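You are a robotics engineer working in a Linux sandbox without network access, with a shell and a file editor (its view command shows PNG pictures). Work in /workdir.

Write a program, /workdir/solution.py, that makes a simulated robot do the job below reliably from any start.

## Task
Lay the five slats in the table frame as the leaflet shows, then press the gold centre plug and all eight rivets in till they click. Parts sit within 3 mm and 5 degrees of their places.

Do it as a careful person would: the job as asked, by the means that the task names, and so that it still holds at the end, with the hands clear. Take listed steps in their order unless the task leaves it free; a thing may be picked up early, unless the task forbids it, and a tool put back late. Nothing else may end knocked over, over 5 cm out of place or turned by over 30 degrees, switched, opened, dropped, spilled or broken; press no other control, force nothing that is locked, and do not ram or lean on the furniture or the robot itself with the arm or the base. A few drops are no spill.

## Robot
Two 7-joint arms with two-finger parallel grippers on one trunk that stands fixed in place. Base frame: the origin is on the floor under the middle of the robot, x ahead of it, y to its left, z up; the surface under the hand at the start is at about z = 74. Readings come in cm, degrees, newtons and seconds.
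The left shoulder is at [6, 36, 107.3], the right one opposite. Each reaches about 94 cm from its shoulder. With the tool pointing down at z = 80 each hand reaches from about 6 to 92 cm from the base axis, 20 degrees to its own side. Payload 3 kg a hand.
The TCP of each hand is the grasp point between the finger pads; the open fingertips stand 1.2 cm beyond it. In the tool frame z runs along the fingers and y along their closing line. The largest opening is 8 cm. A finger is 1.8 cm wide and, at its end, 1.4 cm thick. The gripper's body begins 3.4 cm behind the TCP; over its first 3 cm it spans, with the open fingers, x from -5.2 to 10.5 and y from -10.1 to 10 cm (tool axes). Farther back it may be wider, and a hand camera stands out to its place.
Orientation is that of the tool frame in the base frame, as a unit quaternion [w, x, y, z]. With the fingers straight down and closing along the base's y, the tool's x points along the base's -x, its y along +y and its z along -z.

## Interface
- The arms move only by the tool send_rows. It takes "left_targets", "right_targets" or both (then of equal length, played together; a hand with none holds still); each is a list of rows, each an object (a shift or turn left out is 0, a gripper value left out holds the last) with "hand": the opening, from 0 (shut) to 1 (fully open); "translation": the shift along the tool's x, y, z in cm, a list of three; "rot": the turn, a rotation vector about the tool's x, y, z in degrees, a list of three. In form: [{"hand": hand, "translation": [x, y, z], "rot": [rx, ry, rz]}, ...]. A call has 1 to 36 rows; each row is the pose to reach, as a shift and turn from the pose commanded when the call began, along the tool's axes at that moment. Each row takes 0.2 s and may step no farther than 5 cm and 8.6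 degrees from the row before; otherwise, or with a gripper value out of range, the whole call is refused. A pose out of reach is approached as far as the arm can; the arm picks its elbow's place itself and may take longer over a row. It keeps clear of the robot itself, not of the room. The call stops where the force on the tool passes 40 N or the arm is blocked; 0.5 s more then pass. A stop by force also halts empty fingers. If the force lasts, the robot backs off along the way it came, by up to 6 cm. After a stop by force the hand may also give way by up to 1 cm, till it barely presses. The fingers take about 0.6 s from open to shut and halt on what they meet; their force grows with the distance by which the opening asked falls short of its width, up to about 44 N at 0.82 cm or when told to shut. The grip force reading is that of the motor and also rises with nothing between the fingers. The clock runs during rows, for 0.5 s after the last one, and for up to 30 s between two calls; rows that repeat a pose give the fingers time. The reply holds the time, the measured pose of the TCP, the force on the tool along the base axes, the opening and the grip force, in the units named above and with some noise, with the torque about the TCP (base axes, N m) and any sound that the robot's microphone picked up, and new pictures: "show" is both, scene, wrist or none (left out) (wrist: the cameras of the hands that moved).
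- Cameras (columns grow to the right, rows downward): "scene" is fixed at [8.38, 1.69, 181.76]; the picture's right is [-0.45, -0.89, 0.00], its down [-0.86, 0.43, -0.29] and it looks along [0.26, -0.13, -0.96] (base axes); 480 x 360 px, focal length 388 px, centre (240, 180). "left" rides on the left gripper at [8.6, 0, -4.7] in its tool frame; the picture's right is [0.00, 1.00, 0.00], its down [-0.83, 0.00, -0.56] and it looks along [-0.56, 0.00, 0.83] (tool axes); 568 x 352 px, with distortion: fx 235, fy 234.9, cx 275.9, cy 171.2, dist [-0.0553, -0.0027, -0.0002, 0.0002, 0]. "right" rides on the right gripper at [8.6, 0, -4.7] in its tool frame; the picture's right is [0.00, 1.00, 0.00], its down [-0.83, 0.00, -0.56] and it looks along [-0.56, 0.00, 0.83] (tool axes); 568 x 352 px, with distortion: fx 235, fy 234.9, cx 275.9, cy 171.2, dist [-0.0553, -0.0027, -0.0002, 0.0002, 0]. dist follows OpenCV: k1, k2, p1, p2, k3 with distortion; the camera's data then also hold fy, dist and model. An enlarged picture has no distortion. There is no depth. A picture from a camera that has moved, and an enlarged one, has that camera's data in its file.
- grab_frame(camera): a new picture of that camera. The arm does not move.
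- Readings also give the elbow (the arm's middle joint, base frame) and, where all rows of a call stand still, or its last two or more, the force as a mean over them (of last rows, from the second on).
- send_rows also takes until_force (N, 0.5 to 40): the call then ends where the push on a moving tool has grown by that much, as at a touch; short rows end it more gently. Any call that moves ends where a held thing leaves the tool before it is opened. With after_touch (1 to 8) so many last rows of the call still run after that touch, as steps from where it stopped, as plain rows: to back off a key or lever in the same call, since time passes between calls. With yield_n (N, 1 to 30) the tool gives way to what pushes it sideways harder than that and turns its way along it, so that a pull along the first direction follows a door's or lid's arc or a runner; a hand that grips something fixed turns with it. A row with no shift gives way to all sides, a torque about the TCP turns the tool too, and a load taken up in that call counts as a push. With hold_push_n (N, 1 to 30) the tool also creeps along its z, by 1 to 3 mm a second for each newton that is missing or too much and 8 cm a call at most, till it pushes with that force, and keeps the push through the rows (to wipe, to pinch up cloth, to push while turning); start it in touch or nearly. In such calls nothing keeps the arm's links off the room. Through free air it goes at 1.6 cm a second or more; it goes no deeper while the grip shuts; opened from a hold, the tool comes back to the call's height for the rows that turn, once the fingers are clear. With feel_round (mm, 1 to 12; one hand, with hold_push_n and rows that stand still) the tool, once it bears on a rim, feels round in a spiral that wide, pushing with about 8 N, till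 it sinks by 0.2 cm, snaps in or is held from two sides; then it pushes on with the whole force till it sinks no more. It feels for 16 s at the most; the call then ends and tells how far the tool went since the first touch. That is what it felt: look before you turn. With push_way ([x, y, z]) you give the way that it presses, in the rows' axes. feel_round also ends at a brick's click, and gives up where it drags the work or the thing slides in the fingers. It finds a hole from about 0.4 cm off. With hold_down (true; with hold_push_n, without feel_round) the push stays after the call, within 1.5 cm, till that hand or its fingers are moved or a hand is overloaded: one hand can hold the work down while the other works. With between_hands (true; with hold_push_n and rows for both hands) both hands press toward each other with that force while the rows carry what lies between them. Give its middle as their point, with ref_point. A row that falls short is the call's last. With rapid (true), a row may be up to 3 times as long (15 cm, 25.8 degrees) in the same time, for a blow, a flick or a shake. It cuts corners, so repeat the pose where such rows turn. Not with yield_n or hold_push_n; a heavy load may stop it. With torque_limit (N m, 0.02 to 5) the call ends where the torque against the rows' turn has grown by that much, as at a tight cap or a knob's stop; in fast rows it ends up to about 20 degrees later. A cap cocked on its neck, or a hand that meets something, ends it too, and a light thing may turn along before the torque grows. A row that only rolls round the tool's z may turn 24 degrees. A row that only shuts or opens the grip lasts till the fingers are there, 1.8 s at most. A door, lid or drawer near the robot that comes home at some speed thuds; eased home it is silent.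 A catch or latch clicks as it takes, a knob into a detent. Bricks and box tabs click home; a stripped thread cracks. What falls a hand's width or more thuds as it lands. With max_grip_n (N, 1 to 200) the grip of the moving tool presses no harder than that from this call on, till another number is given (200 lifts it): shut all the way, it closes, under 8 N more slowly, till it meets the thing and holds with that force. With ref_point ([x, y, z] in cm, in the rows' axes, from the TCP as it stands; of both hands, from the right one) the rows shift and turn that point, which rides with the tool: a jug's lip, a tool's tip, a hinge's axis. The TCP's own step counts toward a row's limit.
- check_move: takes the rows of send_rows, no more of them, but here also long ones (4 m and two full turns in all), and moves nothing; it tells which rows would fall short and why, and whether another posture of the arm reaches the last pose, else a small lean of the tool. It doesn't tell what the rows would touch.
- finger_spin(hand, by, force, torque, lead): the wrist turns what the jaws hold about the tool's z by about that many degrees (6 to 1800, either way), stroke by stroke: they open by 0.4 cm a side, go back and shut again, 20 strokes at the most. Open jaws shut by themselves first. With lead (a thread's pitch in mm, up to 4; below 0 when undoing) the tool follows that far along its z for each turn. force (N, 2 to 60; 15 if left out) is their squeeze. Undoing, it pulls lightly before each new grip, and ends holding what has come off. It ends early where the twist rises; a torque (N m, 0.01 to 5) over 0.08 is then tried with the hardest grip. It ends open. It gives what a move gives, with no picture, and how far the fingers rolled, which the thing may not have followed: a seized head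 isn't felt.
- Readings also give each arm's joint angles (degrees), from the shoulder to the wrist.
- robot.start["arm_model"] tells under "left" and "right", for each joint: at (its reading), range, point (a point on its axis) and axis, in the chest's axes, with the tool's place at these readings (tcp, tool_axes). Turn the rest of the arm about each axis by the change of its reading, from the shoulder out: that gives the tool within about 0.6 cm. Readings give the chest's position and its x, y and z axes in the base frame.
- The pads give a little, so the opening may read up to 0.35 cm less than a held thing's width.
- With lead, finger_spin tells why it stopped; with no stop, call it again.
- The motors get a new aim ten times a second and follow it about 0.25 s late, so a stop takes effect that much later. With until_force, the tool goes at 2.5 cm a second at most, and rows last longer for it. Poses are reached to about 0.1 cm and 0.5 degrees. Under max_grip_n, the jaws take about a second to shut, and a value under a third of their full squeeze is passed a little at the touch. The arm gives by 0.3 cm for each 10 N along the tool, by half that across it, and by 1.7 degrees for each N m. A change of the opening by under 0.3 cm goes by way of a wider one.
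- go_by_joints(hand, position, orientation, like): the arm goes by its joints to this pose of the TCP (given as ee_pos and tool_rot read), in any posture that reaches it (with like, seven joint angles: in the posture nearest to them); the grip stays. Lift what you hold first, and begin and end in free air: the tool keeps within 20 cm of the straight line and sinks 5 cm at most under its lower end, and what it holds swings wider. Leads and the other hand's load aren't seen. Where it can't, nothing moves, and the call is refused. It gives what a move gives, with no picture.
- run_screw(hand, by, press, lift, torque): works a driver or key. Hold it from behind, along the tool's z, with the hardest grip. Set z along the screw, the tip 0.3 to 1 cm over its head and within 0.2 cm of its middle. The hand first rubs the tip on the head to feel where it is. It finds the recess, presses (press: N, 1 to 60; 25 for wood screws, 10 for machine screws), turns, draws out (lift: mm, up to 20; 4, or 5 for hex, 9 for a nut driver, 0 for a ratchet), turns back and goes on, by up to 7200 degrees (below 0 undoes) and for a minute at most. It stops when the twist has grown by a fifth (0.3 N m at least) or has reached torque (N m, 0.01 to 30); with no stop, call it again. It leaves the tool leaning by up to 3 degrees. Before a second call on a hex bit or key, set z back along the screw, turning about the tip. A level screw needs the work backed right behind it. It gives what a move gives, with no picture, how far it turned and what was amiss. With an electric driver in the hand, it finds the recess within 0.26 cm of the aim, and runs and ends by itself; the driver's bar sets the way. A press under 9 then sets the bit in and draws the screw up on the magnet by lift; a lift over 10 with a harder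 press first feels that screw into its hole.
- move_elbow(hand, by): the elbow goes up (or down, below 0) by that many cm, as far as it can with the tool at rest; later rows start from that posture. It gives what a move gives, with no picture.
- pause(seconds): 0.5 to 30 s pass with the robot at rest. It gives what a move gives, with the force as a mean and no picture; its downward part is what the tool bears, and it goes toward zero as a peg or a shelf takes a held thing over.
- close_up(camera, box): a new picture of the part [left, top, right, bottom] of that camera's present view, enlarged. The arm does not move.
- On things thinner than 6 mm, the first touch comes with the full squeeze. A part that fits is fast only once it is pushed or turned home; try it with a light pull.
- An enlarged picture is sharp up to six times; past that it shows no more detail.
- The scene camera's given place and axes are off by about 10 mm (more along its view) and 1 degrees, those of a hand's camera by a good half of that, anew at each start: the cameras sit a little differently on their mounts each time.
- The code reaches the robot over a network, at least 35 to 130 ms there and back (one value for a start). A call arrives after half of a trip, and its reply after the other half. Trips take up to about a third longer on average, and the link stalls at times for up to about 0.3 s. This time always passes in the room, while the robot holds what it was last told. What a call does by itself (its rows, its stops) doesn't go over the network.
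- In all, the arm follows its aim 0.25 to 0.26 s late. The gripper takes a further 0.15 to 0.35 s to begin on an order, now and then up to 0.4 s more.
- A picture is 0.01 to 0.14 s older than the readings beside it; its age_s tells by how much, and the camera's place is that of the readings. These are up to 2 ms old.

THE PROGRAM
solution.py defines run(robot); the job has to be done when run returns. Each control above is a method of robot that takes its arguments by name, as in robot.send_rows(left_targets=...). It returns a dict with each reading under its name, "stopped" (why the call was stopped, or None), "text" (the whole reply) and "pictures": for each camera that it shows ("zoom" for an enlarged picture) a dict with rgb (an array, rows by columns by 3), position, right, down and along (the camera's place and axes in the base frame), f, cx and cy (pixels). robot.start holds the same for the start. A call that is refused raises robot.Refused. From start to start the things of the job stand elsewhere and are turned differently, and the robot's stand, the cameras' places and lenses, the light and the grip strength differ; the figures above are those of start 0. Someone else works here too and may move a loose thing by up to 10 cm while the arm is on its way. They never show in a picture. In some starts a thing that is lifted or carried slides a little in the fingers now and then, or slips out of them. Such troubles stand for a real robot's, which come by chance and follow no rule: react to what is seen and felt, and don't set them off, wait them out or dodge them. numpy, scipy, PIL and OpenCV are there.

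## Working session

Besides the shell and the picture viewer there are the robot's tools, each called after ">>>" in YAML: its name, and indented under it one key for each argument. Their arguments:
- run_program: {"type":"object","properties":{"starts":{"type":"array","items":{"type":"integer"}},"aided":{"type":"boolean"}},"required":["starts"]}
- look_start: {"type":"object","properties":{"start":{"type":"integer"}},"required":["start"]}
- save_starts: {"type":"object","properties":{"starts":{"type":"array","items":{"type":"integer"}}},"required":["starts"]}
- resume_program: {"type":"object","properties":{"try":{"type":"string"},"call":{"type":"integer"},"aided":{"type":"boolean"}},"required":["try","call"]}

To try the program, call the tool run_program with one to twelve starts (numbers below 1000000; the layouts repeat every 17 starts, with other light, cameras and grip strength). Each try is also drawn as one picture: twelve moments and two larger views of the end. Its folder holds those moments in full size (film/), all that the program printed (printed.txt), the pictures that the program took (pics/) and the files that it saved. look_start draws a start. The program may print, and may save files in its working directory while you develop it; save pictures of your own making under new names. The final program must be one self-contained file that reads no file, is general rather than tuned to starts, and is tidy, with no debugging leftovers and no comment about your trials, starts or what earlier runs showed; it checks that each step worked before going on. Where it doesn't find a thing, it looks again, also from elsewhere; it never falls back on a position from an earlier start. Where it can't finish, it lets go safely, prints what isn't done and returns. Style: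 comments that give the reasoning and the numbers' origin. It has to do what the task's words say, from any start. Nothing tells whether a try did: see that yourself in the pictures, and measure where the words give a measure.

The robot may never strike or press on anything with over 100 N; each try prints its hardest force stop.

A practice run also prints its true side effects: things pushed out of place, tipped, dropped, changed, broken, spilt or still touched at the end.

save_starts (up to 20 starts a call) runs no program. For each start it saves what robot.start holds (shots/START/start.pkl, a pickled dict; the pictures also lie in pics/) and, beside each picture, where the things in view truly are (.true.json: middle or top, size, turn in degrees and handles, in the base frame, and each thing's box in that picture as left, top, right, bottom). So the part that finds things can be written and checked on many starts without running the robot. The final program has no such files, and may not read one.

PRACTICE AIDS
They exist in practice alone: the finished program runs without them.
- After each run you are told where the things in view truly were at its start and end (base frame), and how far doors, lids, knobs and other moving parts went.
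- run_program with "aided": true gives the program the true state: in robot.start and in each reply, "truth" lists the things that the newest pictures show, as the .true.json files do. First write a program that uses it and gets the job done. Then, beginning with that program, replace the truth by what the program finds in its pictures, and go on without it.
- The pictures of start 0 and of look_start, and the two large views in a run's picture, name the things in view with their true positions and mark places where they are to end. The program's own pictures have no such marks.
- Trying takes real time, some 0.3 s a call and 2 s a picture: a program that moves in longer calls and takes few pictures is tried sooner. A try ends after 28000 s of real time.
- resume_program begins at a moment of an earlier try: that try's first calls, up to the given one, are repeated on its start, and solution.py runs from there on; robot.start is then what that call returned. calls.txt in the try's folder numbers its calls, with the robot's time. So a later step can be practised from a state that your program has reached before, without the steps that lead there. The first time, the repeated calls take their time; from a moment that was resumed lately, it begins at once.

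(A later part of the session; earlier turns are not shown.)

```bash
cd /workdir && ls && wc -l src/*.py && cat src/a_core.py
```

```text
__pycache__
dev_collect.py
dv.py
e1.py
e2.py
e3.py
e4.py
e5.py
e6.py
e7.py
ed.py
fi.py
geo1.py
geo2.py
geo3.py
lg.sh
lib0.py
mk.sh
mont.py
my
off.py
pics
runs
shots
solution.py
src
src_013
src_015
src_016
start0
t1.py
t10.py
t11.py
t12.py
t13.py
t14.py
t15.py
t16.py
t17.py
t18.py
t19.py
t2.py
t20.py
t21.py
t22.py
t23.py
t24.py
t25.py
t26.py
t27.py
t28.py
t29.py
t3.py
t30.py
t31.py
t32.py
t33.py
t34.py
t4.py
t5.py
t6.py
t7.py
t8.py
t9.py
vw.py
x1.py
x2.py
  309 src/a_core.py
  289 src/b_vision.py
  135 src/c_things.py
  224 src/d_find.py
  217 src/e_plan.py
  280 src/f_scout.py
  531 src/g_job.py
   75 src/z_dev.py
 2060 total
"""Builds the side table top: five slats, the centre plug and eight rivets.

Both hand cameras are first calibrated on the frame's holes. Every part is then
found by fitting its known shape to pictures from two places, is measured again
in the fingers before it is set down, and is checked where it ends.
Lengths are in cm, angles in degrees, forces in N; poses are in the base frame.
"""
import copy
import functools
import itertools
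import math

import cv2
import numpy as np
from scipy import ndimage
from scipy.spatial import ConvexHull
from scipy.spatial.transform import Rotation

# ---------------------------------------------------------------- geometry

EX, EY, UP = np.eye(3)
DOWN = np.diag([-1.0, 1.0, -1.0])  # fingers down, camera on the robot's side


def unit(v):
    v = np.asarray(v, float)
    return v / np.maximum(np.linalg.norm(v, axis=-1, keepdims=True), 1e-9)


def turn(vector):
    """Rotation matrix of a rotation vector in degrees."""
    return cv2.Rodrigues(np.radians(np.asarray(vector, float)))[0]


def turn_vector(matrix):
    return Rotation.from_matrix(matrix).as_rotvec(degrees=True)


def angle_between(a, b):
    return math.degrees(math.acos(np.clip(unit(a) @ unit(b), -1, 1)))


def swing(a, b):
    """Rotation vector of the shortest turn that takes direction a to b."""
    return unit(np.cross(a, b)) * angle_between(a, b)


def wrap(angle):
    return (angle + 180) % 360 - 180


def heading(v):
    return math.degrees(math.atan2(v[1], v[0]))


class Pose:
    """A place p and axes R; a * b is the pose b given in a's axes."""

    def __init__(self, p=(0, 0, 0), R=np.eye(3)):
        self.p, self.R = np.array(p, float), np.array(R, float)

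    def __mul__(self, other):
        return Pose(self.p + self.R @ other.p, self.R @ other.R)

    def inverse(self):
        return Pose(-self.R.T @ self.p, self.R.T)

    def to_base(self, points):
        return np.asarray(points, float) @ self.R.T + self.p

    def to_local(self, points):
        return (np.asarray(points, float) - self.p) @ self.R

    def shifted(self, by):
        return Pose(self.p + by, self.R)

    def raised(self, by):
        return self.shifted(by * UP)

    def backed(self, by):
        """A tool pose drawn back along its fingers."""
        return self.shifted(-by * self.R[:, 2])

    def nudged(self, step):
        """Shifted by step[:3] and turned by step[3:6], both in its own axes."""
        return self * Pose(step[:3], turn(step[3:6]))


def tool_axes(yaw, tilt=0.0):
    """Fingers down, turned by yaw; a positive tilt raises the camera's side."""
    return turn(yaw * UP) @ turn(tilt * EY) @ DOWN


def camera_axes(picture):
    axes = np.column_stack([picture[k] for k in ("right", "down", "along")])
    return Rotation.from_matrix(axes).as_matrix()


class Trouble(Exception):
    """A step did not work; the caller looks again and retries."""


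class Lost(Trouble):
    """A part is nowhere on the bench, so trying again is of no use."""


def must(stopped):
    if stopped:
        raise Trouble(stopped)


# ---------------------------------------------------------------- the arms

FINGER_TIP = 1.2  # the fingertips stand this far beyond the TCP
FULL_OPENING = 8.0

# Link lengths from robot.start["arm_model"]: shoulder to elbow, elbow to wrist,
# the wrist's offset from the tool's axis, and from there down to the TCP.
UPPER_ARM, FOREARM, WRIST_OFFSET, HAND_LENGTH = 32.66, 39.28, 8.8, 20.7
FOREARM_KINK = 12.1  # between the line from elbow to wrist and the forearm's roll axis
# Shoulder to wrist. Folded closer (elbow joint past 169) the arm throws its
# elbow sideways, where the wall is; the upper limit is an all but straight arm.
WRIST_RANGE = (24.2, 70.9)
# An upper arm that leans back farther than this can put the elbow into the wall.
UPPER_ARM_SLOPE = 97.0
LAST_JOINT_MIDDLE, LAST_JOINT_SWING = -45.0, 154.0  # -209 to 119, less 10 each way


class Robot:
    """The robot's controls, its newest readings and the sounds it has heard."""

    def __init__(self, controls):
        self.controls = controls
        self.readings = controls.start
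        self.sounds = []
        self.left, self.right = Arm(self, "left"), Arm(self, "right")
        self.arms = (self.left, self.right)

    def call(self, name, **arguments):
        """Returns why the call was stopped or refused, or None."""
        try:
            self.readings = getattr(self.controls, name)(**arguments)
        except self.controls.Refused as refusal:
            return f"refused: {refusal}"
        for line in self.readings["text"].splitlines():
            if line.startswith("heard:"):
                self.sounds += line[6:].replace(",", " ").split()
        return self.readings["stopped"]


class Arm:
    def __init__(self, robot, side):
        self.robot, self.side = robot, side
        self.sign = 1 if side == "left" else -1
        start = robot.readings
        chest = Pose(start["chest position"], np.array(start["chest axes"]).T)
        self.shoulder = chest.to_base(start["arm_model"][side]["point"][0])
        picture = start["pictures"][side]
        self.given_mount = self.pose.inverse() * Pose(picture["position"], camera_axes(picture))
        self.mount = self.given_mount  # the camera in the tool frame, till it is calibrated
        self.white_balance = np.ones(3, np.float32)
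        self.aim = self.pose  # the commanded pose, from which rows count
        self.held = None  # the part in the fingers; its pose is in the tool frame
        self.taken = None  # the same part, as it lay before
        self.lens = {k: float(picture[k]) for k in ("f", "cx", "cy")}
        self.distortion = float(picture.get("dist", [0.0])[0])
        self.picture_size = np.array(picture["rgb"].shape[1::-1], float)

    def reading(self, name):
        return np.array(self.robot.readings[f"{self.side}_{name}"], float)

    @property
    def pose(self):
        w, x, y, z = self.reading("tool_rot")
        return Pose(self.reading("ee_pos"), Rotation.from_quat([x, y, z, w]).as_matrix())

    @property
    def gap(self):
        return float(self.reading("finger_gap"))

    @property
    def empty(self):
        """For shut fingers; the thinnest thing, a rivet's stem, reads 0.45 cm."""
        return self.gap < 0.25

    def holds(self, kind):
        """Whether the fingers are as far apart as on such a part; the pads give 0.1 cm."""
        return abs(self.gap - (kind.width - 0.1)) < 0.3

    def yaw_and_lean(self, pose):
        """Splits the tool's axes into a yaw and a lean away from the vertical.

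        The yaw is counted within the last joint's range, so that going
        straight from one yaw to another never runs into that joint's stop.
        """
        lean = swing(-UP, pose.R[:, 2])
        yaw = heading(-(turn(-lean) @ pose.R)[:, 0])
        middle = heading(pose.p - self.shoulder) + self.sign * LAST_JOINT_MIDDLE
        return middle + wrap(yaw - middle), lean

    def reaches(self, pose):
        """Whether the pose is in easy reach with the elbow upright."""
        along = pose.R[:, 2]
        hand = pose.p - HAND_LENGTH * along - self.shoulder
        forearm = unit(hand * [1, 1, 0])
        for _ in range(5):  # the wrist's offset lies in the plane of forearm and tool
            offset = unit(forearm - (forearm @ along) * along)
            wrist = hand - WRIST_OFFSET * offset
            span = np.linalg.norm(wrist)
            cosine = (span**2 + FOREARM**2 - UPPER_ARM**2) / (2 * span * FOREARM)
            slope = math.asin(wrist[2] / span) - math.acos(np.clip(cosine, -1, 1))
            slope -= math.radians(FOREARM_KINK)
            forearm = math.cos(slope) * unit(wrist * [1, 1, 0]) + math.sin(slope) * UP
        last_joint = self.sign * heading([-pose.R[:, 0] @ offset, -pose.R[:, 1] @ offset])
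        cosine = (span**2 + UPPER_ARM**2 - FOREARM**2) / (2 * span * UPPER_ARM)
        upper_arm = math.degrees(math.asin(wrist[2] / span) + math.acos(np.clip(cosine, -1, 1)))
        # Straight, or bent upward, the wrist flips over and takes the whole arm with it.
        below = unit(forearm[2] * forearm - UP) * np.sign(math.cos(slope))
        return (WRIST_RANGE[0] < span < WRIST_RANGE[1] and upper_arm < UPPER_ARM_SLOPE
                and angle_between(forearm, along) > 14 and along @ below > -0.05
                and abs(wrap(last_joint - LAST_JOINT_MIDDLE)) < LAST_JOINT_SWING)

    def line(self, start, end, step=3.5, turn_step=7.5):
        """Poses from start to end, one a row, easing in and out on long ways."""
        (yaw0, lean0), (yaw1, lean1) = self.yaw_and_lean(start), self.yaw_and_lean(end)
        sweep = math.hypot(yaw1 - yaw0, np.linalg.norm(lean1 - lean0))
        count = max(1, math.ceil(max(np.linalg.norm(end.p - start.p) / step, sweep / turn_step)))
        shares = np.ones(count) if count < 3 else np.r_[0.5, np.ones(count - 1), 0.5]
        return [Pose(start.p + s * (end.p - start.p),
                     turn(lean0 + s * (lean1 - lean0)) @ tool_axes(yaw0 + s * (yaw1 - yaw0)))
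                for s in np.cumsum(shares) / shares.sum()]

    def play(self, poses, opening=None, **options):
        """Runs through the poses, one a row; returns why it stopped early, or None."""
        while poses:
            back, rows = self.aim.inverse(), []
            for pose in poses[:36]:
                step = back * pose
                rotation = turn_vector(step.R)
                if np.linalg.norm(rotation) > 160:  # rotation vectors wrap round at 180
                    break
                rows.append({"translation": step.p.tolist(), "rot": rotation.tolist()})
                if opening is not None:
                    rows[-1]["hand"] = float(np.clip(opening / FULL_OPENING, 0, 1))
            stopped = self.robot.call("send_rows", **{f"{self.side}_targets": rows}, **options)
            if stopped:
                self.aim = self.pose
                return stopped
            self.aim, poses = poses[len(rows) - 1], poses[len(rows):]
        return None

    def way(self, stations, step=3.5):
        """Poses in straight lines from the present aim through the stations."""
        return [pose for leg in zip([self.aim, *stations], stations) for pose in self.line(*leg, step)]

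    def move(self, *stations, step=3.5, rest=1, **options):
        """Moves through the stations, then rests some rows."""
        return self.play(self.way(stations, step) + [stations[-1]] * rest, **options)

    def settle_at(self, pose, within=0.1):
        """Comes to a pose in free air.

        Each move ends some 0.5 mm off at random, so a miss is mostly just tried
        again; a third of it is put down to the aim itself having drifted.
        """
        for _ in range(4):
            must(self.move(pose.raised(0.2), pose))
            miss = self.pose.p - pose.p
            self.aim = self.aim.shifted(miss / 3)
            if np.linalg.norm(miss) < within:
                break

    def fingers(self, opening, rows=3, **options):
        return self.play([self.aim] * rows, opening, **options)

    def straighten(self):
        """Brings the elbow back upright; sideways moves swing it out, where the wall is."""
        start, roll = self.aim, self.reading("joint angles")[2]
        if abs(roll) < 6:
            return
        if abs(roll) > 30:  # on so long a way the hand may sink by 5 cm
            must(self.move(start.raised(8), rest=0))
        joints = self.reading("joint angles")
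        # The nearest posture is a compromise with the other joints and goes 0.7 of the way.
        joints[:3] += joints[2] / 0.7 * np.array([math.cos(math.radians(joints[1])), 0, -1])
        x, y, z, w = Rotation.from_matrix(self.aim.R).as_quat()
        if self.robot.call("go_by_joints", hand=self.side, position=self.aim.p.tolist(),
                           orientation=[w, x, y, z], like=joints.tolist()):
            self.aim = self.pose
        if abs(roll) > 30:
            must(self.move(start, rest=0))

    def aimed_at(self, target, axes, distance):
        """The tool's pose with these axes that has the target on the camera's axis."""
        return Pose(target - axes @ (self.mount.p + distance * self.mount.R[:, 2]), axes)

    def picture(self, points):
        """A picture enlarged to the part of the view that holds these points."""
        seen = (self.pose * self.mount).to_local(points)
        seen = seen[:, :2] / np.maximum(seen[:, 2:], 1.0)
        seen *= 1 + self.distortion * np.minimum((seen**2).sum(1, keepdims=True), 2.0)
        pixels = seen * self.lens["f"] + [self.lens["cx"], self.lens["cy"]]
        size = self.picture_size
        low, high = np.clip(pixels.min(0), 0, size), np.clip(pixels.max(0), 0, size)
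        half = size / 2 * max(((high - low) / size).max(), 1 / 6)  # sharp up to six times
        middle = np.clip((low + high) / 2, half, size - half)
        box = np.clip(np.r_[middle - half, middle + half], 0, np.r_[size, size])
        reply = self.robot.controls.close_up(camera=self.side, box=box.tolist())
        return View(self, reply["pictures"]["zoom"])
```

```bash
cd /workdir && cat src/b_vision.py src/c_things.py
```

```text
# ---------------------------------------------------------------- pictures

def box(low, high):
    """The eight corners of a box."""
    return np.array(np.meshgrid(*zip(low, high)), float).reshape(3, -1).T


def surface(low, high, spacing):
    """Points over the faces of a box."""
    steps = [np.linspace(a, b, math.ceil((b - a) / spacing) + 1) for a, b in zip(low, high)]
    grid = np.array(np.meshgrid(*steps)).reshape(3, -1).T
    return grid[(np.isclose(grid, low) | np.isclose(grid, high)).any(1)]


def around(point, reach):
    return box(point - np.multiply(reach, 1.0), point + np.multiply(reach, 1.0))


def circle(radius, z, middle=(0, 0), count=36):
    a = np.linspace(0, 2 * np.pi, count, endpoint=False)
    return np.c_[middle[0] + radius * np.cos(a), middle[1] + radius * np.sin(a), np.full(count, z)]


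class Solid:
    """A convex obstacle, grown by a margin."""

    def __init__(self, corners, margin=0.0):
        self.planes = np.unique(ConvexHull(corners).equations.round(4), axis=0)
        self.low, self.high = corners.min(0) - margin, corners.max(0) + margin
        self.planes[:, 3] -= margin

    def over_faces(self, points):
        """How far the points lie outside the plane of each face."""
        return points @ self.planes[:, :3].T + self.planes[:, 3]

    def near(self, points, distance):
        return ((points > self.low - distance) & (points < self.high + distance)).all(-1)


def clearance(points, solids, enough=1.0):
    """The least distance from the points to the solids, as far as it is under enough."""
    least, low, high = enough, points.min(0), points.max(0)
    for solid in solids:
        if (low - solid.high).max() < least and (solid.low - high).max() < least:
            near = points[solid.near(points, enough)]
            if len(near):
                least = min(least, solid.over_faces(near).max(1).min())
    return least


def screened(eye, points, solids):
    """Which of the points the solids hide from an eye."""
    hidden = np.zeros(points.shape[:-1], bool)
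    for solid in solids:
        near = solid.near(points, 8) & (np.minimum(points[..., 2], eye[2]) < solid.high[2])
        start, end = solid.over_faces(eye), solid.over_faces(points[near])
        crossing = start / (start - end + 1e-9)  # as a share of the line of sight
        enters = np.where(start > 0, np.where(end < 0, crossing, np.inf), 0).max(1)
        leaves = np.where((start <= 0) & (end > 0), crossing, 1).min(1)
        hidden[near] |= enters < leaves
    return hidden


def finger_solids(gap):
    """Both fingers in the tool frame: each a straight tip and a link slanting out."""
    tip = box([-0.9, gap / 2, -FINGER_TIP], [0.9, gap / 2 + 1.4, FINGER_TIP])
    link = np.r_[box([-1.0, gap / 2 + 0.9, -1.4], [1.0, gap / 2 + 1.8, -0.7]),
                 box([-1.2, gap / 2 + 1.2, -6.0], [1.2, gap / 2 + 5.5, -3.4])]
    return [solid * [1, side, 1] for solid in (tip, link) for side in (1, -1)]


# Colour mixes that are high on one material and low on what lies round it.
DARK = (-1 / 3, -1 / 3, -1 / 3)
PALE = (1 / 3, 1 / 3, 1 / 3)
WOOD = (1.0, 0.0, -1.0)
BROWN = (1.0, -1.0, 0.0)
GOLD = (0.0, 1.0, -2.0)


class View:
    """One undistorted picture of a hand camera and the pose it was taken from."""

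    def __init__(self, arm, picture):
        # The picture's axes come with one digit more than the tool's reading.
        self.arm, self.tool = arm, Pose(arm.pose.p, camera_axes(picture) @ arm.given_mount.R.T)
        self.f = float(picture["f"])
        self.centre = np.array([picture["cx"], picture["cy"]]) - 0.5  # pixels' middles
        self.rgb = picture["rgb"] * arm.white_balance
        self.blurs = {}
        self.screens = []  # solids that hide what lies behind them
        self.free = np.ones(self.rgb.shape[:2], np.uint8)
        for solid in finger_solids(arm.gap):
            self.hide(self.tool.to_base(solid))

    @property
    def camera(self):
        return self.tool * self.arm.mount

    def blurred(self, blur):
        if blur not in self.blurs:
            self.blurs[blur] = cv2.GaussianBlur(self.rgb, (0, 0), blur)
        return self.blurs[blur]

    def project(self, points, camera=None):
        seen = (camera or self.camera).to_local(points)
        return self.centre + self.f * seen[..., :2] / np.maximum(seen[..., 2:], 0.5)

    def scale(self, point):
        """Pixels to the cm at this point."""
        return self.f / np.maximum(self.camera.to_local(point)[..., 2], 0.5)

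    def hide(self, points):
        """Marks what a convex thing covers as telling nothing."""
        hull = cv2.convexHull(self.project(points).astype(np.int32))
        cv2.fillConvexPoly(self.free, hull, 0)
        cv2.polylines(self.free, [hull], True, 0, 5)

    def without(self, pieces):
        """A copy of the view in which these convex pieces are hidden."""
        view = copy.copy(self)
        view.free = self.free.copy()
        for corners in pieces:
            view.hide(corners)
        return view

    def behind(self, screens):
        view = copy.copy(self)
        view.screens = screens
        return view

    def sees(self, pixels):
        return sample(self.free, pixels) > 0

    def shows(self, points):
        return self.sees(self.project(points)) & ~screened(self.camera.p, points, self.screens)


def sample(image, pixels):
    """Image values at a list or a grid of pixels; zero outside the image."""
    grid = pixels.astype(np.float32).reshape(len(pixels), -1, 2)
    return cv2.remap(image, grid, None, cv2.INTER_LINEAR).reshape(pixels.shape[:-1] + image.shape[2:])


def ground_grid(low, high, z, cell):
    """Points of a level plane: rows along x, columns along y."""
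    x, y = np.meshgrid(np.arange(low[0], high[0], cell), np.arange(low[1], high[1], cell),
                       indexing="ij")
    return np.dstack([x, y, np.full(x.shape, z)])


# ---------------------------------------------------------------- fitting shapes to edges

class Shape:
    """A convex piece of a thing, with the colour mix that is higher inside it.

    Solid pieces merge into one silhouette; the others are marks such as holes.
    """

    def __init__(self, mix, corners, solid=True, spacing=0.15):
        self.mix, self.corners, self.solid, self.spacing = mix, corners, solid, spacing


def outline(view, pose, shapes):
    """Points on the shapes' outlines as this view shows them.

    Returns the points in the thing's own axes, the outward direction of each
    in the picture, and the number of the shape that it belongs to.
    """
    hulls, found = [], []
    for shape in shapes:
        pixels = view.project(pose.to_base(shape.corners)).astype(np.float32)
        order = cv2.convexHull(pixels, returnPoints=False)[:, 0]
        hulls.append(pixels[order])
        loop = np.r_[order, order[0]]
        way = np.r_[0, np.cumsum(np.linalg.norm(np.diff(shape.corners[loop], axis=0), axis=1))]
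        count = max(12, int(way[-1] / shape.spacing))
        at = (np.arange(count) + 0.5) * way[-1] / count
        points = np.column_stack([np.interp(at, way, c) for c in shape.corners[loop].T])
        along = unit(np.diff(pixels[loop], axis=0))[np.searchsorted(way, at) - 1]
        found.append((points, along[:, ::-1] * [1, -1]))
    cover = np.zeros(view.free.shape, np.uint8)
    for shape, hull in zip(shapes, hulls):
        if shape.solid:
            cv2.fillConvexPoly(cover, np.round(hull * 16).astype(np.int32), 1, shift=4)
    result = []
    for number, (points, outward) in enumerate(found):
        pixels = view.project(pose.to_base(points))
        keep = view.sees(pixels + 2 * outward) & view.sees(pixels - 2 * outward)
        keep &= view.shows(pose.to_base(points))
        if shapes[number].solid:
            keep &= sample(cover, pixels + 2.5 * outward) == 0
        result.append((points[keep], outward[keep], np.full(keep.sum(), number)))
    return [np.concatenate(column) for column in zip(*result)]


class Edges:
    """For each outline point, the edge that the picture has within reach of it."""

    def __init__(self, view, pose, shapes, reach):
        self.view = view
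        self.points, self.outward, self.shape = outline(view, pose, shapes)
        self.pixels = view.project(pose.to_base(self.points))
        self.scale = view.scale(pose.to_base(self.points))
        self.found = np.zeros(len(self.points), bool)
        if not len(self.points):
            return
        span = max(reach * float(np.median(self.scale)), 2.0)
        blur = 0.7 * 1.5 ** max(0, round(math.log(span / 6, 1.5)))  # an eighth of the span
        stride = blur / 2
        steps = np.arange(-math.ceil(span / stride) - 1, math.ceil(span / stride) + 2) * stride
        lines = self.pixels[:, None] + steps[:, None] * self.outward[:, None]
        colours = sample(view.blurred(blur), lines)
        mixes = np.array([shape.mix for shape in shapes])[self.shape]
        fall = -np.gradient(np.einsum("nsc,nc->ns", colours, mixes), stride, axis=1)
        fall *= ndimage.minimum_filter1d(view.sees(lines), 3, axis=1)
        peak = (fall[:, 1:-1] > fall[:, :-2]) & (fall[:, 1:-1] >= fall[:, 2:])
        nearness = np.exp(-(steps[1:-1] / span) ** 2)
        rows, best = np.arange(len(fall)), (peak * fall[:, 1:-1] * nearness).argmax(1) + 1
        before, top, after = (fall[rows, best + k] for k in (-1, 0, 1))
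        bend = np.minimum(before - 2 * top + after, -1e-6)
        offset = steps[best] + stride * np.clip((before - after) / (2 * bend), -1, 1)
        self.pixels = self.pixels + offset[:, None] * self.outward
        # The step across the edge, as a share of the brightness there; the lens
        # adds about a pixel of blur. Grain alone stays under 0.1.
        contrast = top * 2.5 * math.hypot(blur, 1.0) / (colours[rows, best].mean(1) + 10)
        self.found = peak[rows, best - 1] & (contrast > 0.12)

    def misses(self, pose, camera=None):
        """How far, in cm, each found edge lies from the outline at this pose."""
        pixels = self.view.project(pose.to_base(self.points), camera)
        return (((pixels - self.pixels) * self.outward).sum(1) / self.scale)[self.found]


def solve(misses, leeway, offset, reach):
    """The change of the unknowns that makes the misses small, heedless of strays.

    leeway is how far each unknown may plausibly be from its first guess, and
    offset how far it has gone from there already.
    """
    size = np.asarray(leeway, float)
    first = misses(0 * size)
    slopes = np.column_stack([(misses(row) - first) * 1e3 for row in np.diag(size) * 1e-3])
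    gone = np.divide(offset, size, out=np.zeros(len(size)), where=size > 0)
    step, noise = np.zeros(len(size)), reach
    for _ in range(8):
        left = first + slopes @ step
        # Neighbouring points share their errors, so ten count as one.
        weights = 0.1 / noise**2 / (1 + (left / noise) ** 2) ** 2
        step = -np.linalg.solve(slopes.T * weights @ slopes + np.eye(len(size)),
                                slopes.T * weights @ first + gone)
        noise = max(0.7 * noise, reach / 4)
    return step * size


def reaches(first, last=0.1):
    """Search distances, narrowing from the first guess's error to the fit's own."""
    return np.geomspace(first, last, max(3, int(2 + 2 * math.log2(first / last))))


class Fit:
    """A thing's pose fitted to its edges in some views, and how well they agree."""

    def __init__(self, views, pose, shapes, leeway, reach):
        offset = np.zeros(6)
        for distance in reaches(reach):
            edges = [Edges(view, pose, shapes, distance) for view in views]
            step = solve(lambda x: np.concatenate([e.misses(pose.nudged(x)) for e in edges]),
                         leeway, offset, distance)
            pose, offset = pose.nudged(step), offset + step
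        self.pose = pose
        hits = []
        for e in edges:
            hit = e.found.copy()
            hit[e.found] = np.abs(e.misses(pose)) < np.maximum(0.05, 0.8 / e.scale[e.found])
            hits.append(hit)
        self.hits = np.concatenate(hits)
        self.points = np.concatenate([e.points for e in edges])
        self.shape = np.concatenate([e.shape for e in edges])
        self.edges = edges

    def share(self, which=slice(None)):
        """The share of the outline, or of some of its points, that lies on an edge."""
        return self.hits[which].sum() / max(len(self.hits[which]), 10)

    def evenness(self):
        """The mean share over the shapes in view, so that a small hole counts like a long side."""
        return np.mean([self.share(self.shape == number) for number in np.unique(self.shape)] or [0])


# ---------------------------------------------------------------- the things of the job
# All sizes were measured in calibrated pictures. Heights count from the top of
# the frame's rails; x runs along the slats as they lie in the frame.

BOARD_Z, TABLE_Z = -3.4, -4.5
BOARD_COLOUR = np.array([0.86, 1.0, 0.88])
FRAME_RADIUS, RING_Z = 15.0, 0.5
FRAME_BULK = np.r_[circle(FRAME_RADIUS, BOARD_Z), circle(FRAME_RADIUS, RING_Z)]
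RAIL_X, SEAT_PITCH = 5.2, 5.5
RAILS = [Shape(BROWN, box([x - 1.1, -12.9, 0], [x + 1.1, 12.9, 0]), spacing=0.5)
         for x in (-RAIL_X, RAIL_X)] + [Shape(BROWN, box([-5, -1.6, 0], [5, 1.6, 0]), spacing=0.5)]
RING = Shape(BROWN, circle(FRAME_RADIUS, RING_Z, count=144), False, 0.5)
SPACERS = [box([x - 1.1, y - 0.7, 0], [x + 1.1, y + 0.7, 0.6])
           for x in (-RAIL_X, RAIL_X) for y in SEAT_PITCH * np.array([-1.5, -0.5, 0.5, 1.5])]
RAIL_HOLES = [Shape(DARK, circle(0.77, 0), False, 0.2)] + [
    Shape(DARK, circle(0.353, 0, (x, seat * SEAT_PITCH)), False, 0.2)
    for x in (-RAIL_X, RAIL_X) for seat in (-2, -1, 1, 2)]


def calibrate(arm, views, frame):
    """Fits the camera's place on the hand and the frame's pose together."""
    arm.mount = arm.given_mount
    leeway, offset = [2, 2, 1, 0, 0, 5] + [1] * 6, np.zeros(12)
    for reach in reaches(2.0):
        shapes = RAILS + [RING] + (RAIL_HOLES if reach < 0.5 else [])
        edges = [Edges(view, frame, shapes, reach) for view in views]
        step = solve(lambda x: np.concatenate([
            e.misses(frame.nudged(x[:6]), e.view.tool * arm.mount.nudged(x[6:])) for e in edges
        ]), leeway, offset, reach)
        frame, arm.mount, offset = frame.nudged(step[:6]), arm.mount.nudged(step[6:]), offset + step
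    return frame


class SlatKind:
    """A slat: origin in the middle of its top face, the curved ends toward +y."""
    width, thickness = 4.0, 1.4

    def __init__(self, name, seat):
        self.name, self.seat = name, seat
        y = np.linspace(-2, 2, 9)
        x = np.sqrt(14.1**2 - (y + seat * SEAT_PITCH) ** 2)  # the ends lie on one circle
        self.top = np.c_[np.r_[x, -x[::-1]], np.r_[y, y[::-1]], np.zeros(18)]
        self.corners = np.r_[self.top, self.top - self.thickness * UP]
        self.marks = np.r_[self.top[[4, 13]], [2 * EY, -2 * EY]]  # the middles of its ends and sides
        self.spins = (0, 180) if seat == 0 else (0,)  # the ways round in which it fits a seat
        self.holes = [(0, 0.78)] if seat == 0 else [(-RAIL_X, 0.39), (RAIL_X, 0.39)]
        self.solids = [self.corners]
        self.skin = surface(self.corners.min(0), self.corners.max(0), 1.4)
        self.shapes = [Shape(WOOD, self.top, spacing=0.3)] + [
            Shape(DARK, circle(radius, 0, (x, 0)), False, 0.1) for x, radius in self.holes]


def rounded_cylinder(radius, flat_end, round_end, rounding):
    way, a = np.sign(round_end - flat_end), np.linspace(0, np.pi / 2, 4)
    return np.concatenate([circle(radius, flat_end)] + [
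        circle(radius - rounding * (1 - c), round_end - way * rounding * (1 - s))
        for c, s in zip(np.cos(a), np.sin(a))])


class PinKind:
    """A rivet or the plug: origin in its head, the stem toward -z."""
    top, underside, tip = 0.5, -0.4, -2.5

    def __init__(self, name, mix, least_quality, head_radius, stem_radius, hole_radius):
        self.name, self.least_quality = name, least_quality
        self.width, self.stem_radius, self.hole_radius = 2 * head_radius, stem_radius, hole_radius
        self.solids = [rounded_cylinder(head_radius, self.underside, self.top, 0.22),
                       rounded_cylinder(stem_radius, 0.0, self.tip, 0.12)]
        self.corners = np.concatenate(self.solids)
        self.skin = self.corners[::4]
        # The tip is a shape of its own, since it alone tells how a held pin has swung.
        neck = self.tip + 0.25
        self.shapes = [Shape(mix, self.solids[0], spacing=0.1),
                       Shape(DARK, np.r_[circle(stem_radius, 0), circle(stem_radius, neck)], spacing=0.1),
                       Shape(DARK, rounded_cylinder(stem_radius, neck, self.tip, 0.12), spacing=0.07)]


LONG, MIDDLING, SHORT = SLATS = [SlatKind(name + " slat", seat) for seat, name
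                                 in enumerate(("long", "middling", "short"))]
# Nothing else is gold, but holes and shadows are dark: a rivet has to show more of its outline.
PLUG = PinKind("plug", GOLD, 0.42, 1.39, 0.69, 0.78)
RIVET = PinKind("rivet", DARK, 0.62, 0.7, 0.29, 0.39)
PINS = [PLUG, RIVET]
KINDS = SLATS + PINS  # in the leaflet's order

# About the board's middle: its three fixed wooden holders, and the room round it.
HOLDERS = [box([-half, y - 1.5, BOARD_Z], [half, y + 1.5, -1.1])
           for half, y in ((9, 40.5), (9, -34.5), (1.5, -40))]
BOARD = box([-17, -43, TABLE_Z], [17, 43, BOARD_Z])
TABLE = box([-22, -70, TABLE_Z - 5], [70, 70, TABLE_Z])
WALL = box([-80, 61, -20], [80, 80, 80])
LEAFLET_AREA = box([24, -30, TABLE_Z], [45, 30, 22])

# The leaflet is a tent card; its origin is the middle of its footprint.
LEAFLET = np.array([[x, y, z] for x, z in ((-9.65, 0), (0, 26.5), (9.65, 0)) for y in (-21, 21)])


class Part:
    def __init__(self, kind, pose, quality=1.0):
        self.kind, self.pose, self.quality = kind, pose, quality
        self.failures = 0
        self.misses = 0  # close looks in a row that did not show it
        self.doubted = False  # the last look before gripping it failed

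    @property
    def upright(self):
        return angle_between(self.pose.R[:, 2], UP) < 15

    @property
    def inverted(self):
        return angle_between(self.pose.R[:, 2], UP) > 125

    @property
    def pieces(self):
        return [self.pose.to_base(corners) for corners in self.kind.solids]


def pieces_of(parts):
    return [piece for part in parts for piece in part.pieces]


class Place:
    """Where a part is to end, in the frame's axes; a pin's place names the slat that it holds."""

    def __init__(self, kind, pose, slat=None):
        self.kind, self.pose, self.slat = kind, pose, slat


SEATS = [Place(SLATS[abs(seat)], Pose([0, seat * SEAT_PITCH, SlatKind.thickness], turn(180 * (seat < 0) * UP)))
         for seat in (0, 1, -1, 2, -2)]
PLACES = SEATS + [Place(PLUG if seat.kind is LONG else RIVET,
                        Pose(seat.pose.to_base([x, 0, -PinKind.underside])), seat)
                  for seat in SEATS for x, _ in seat.kind.holes]
```

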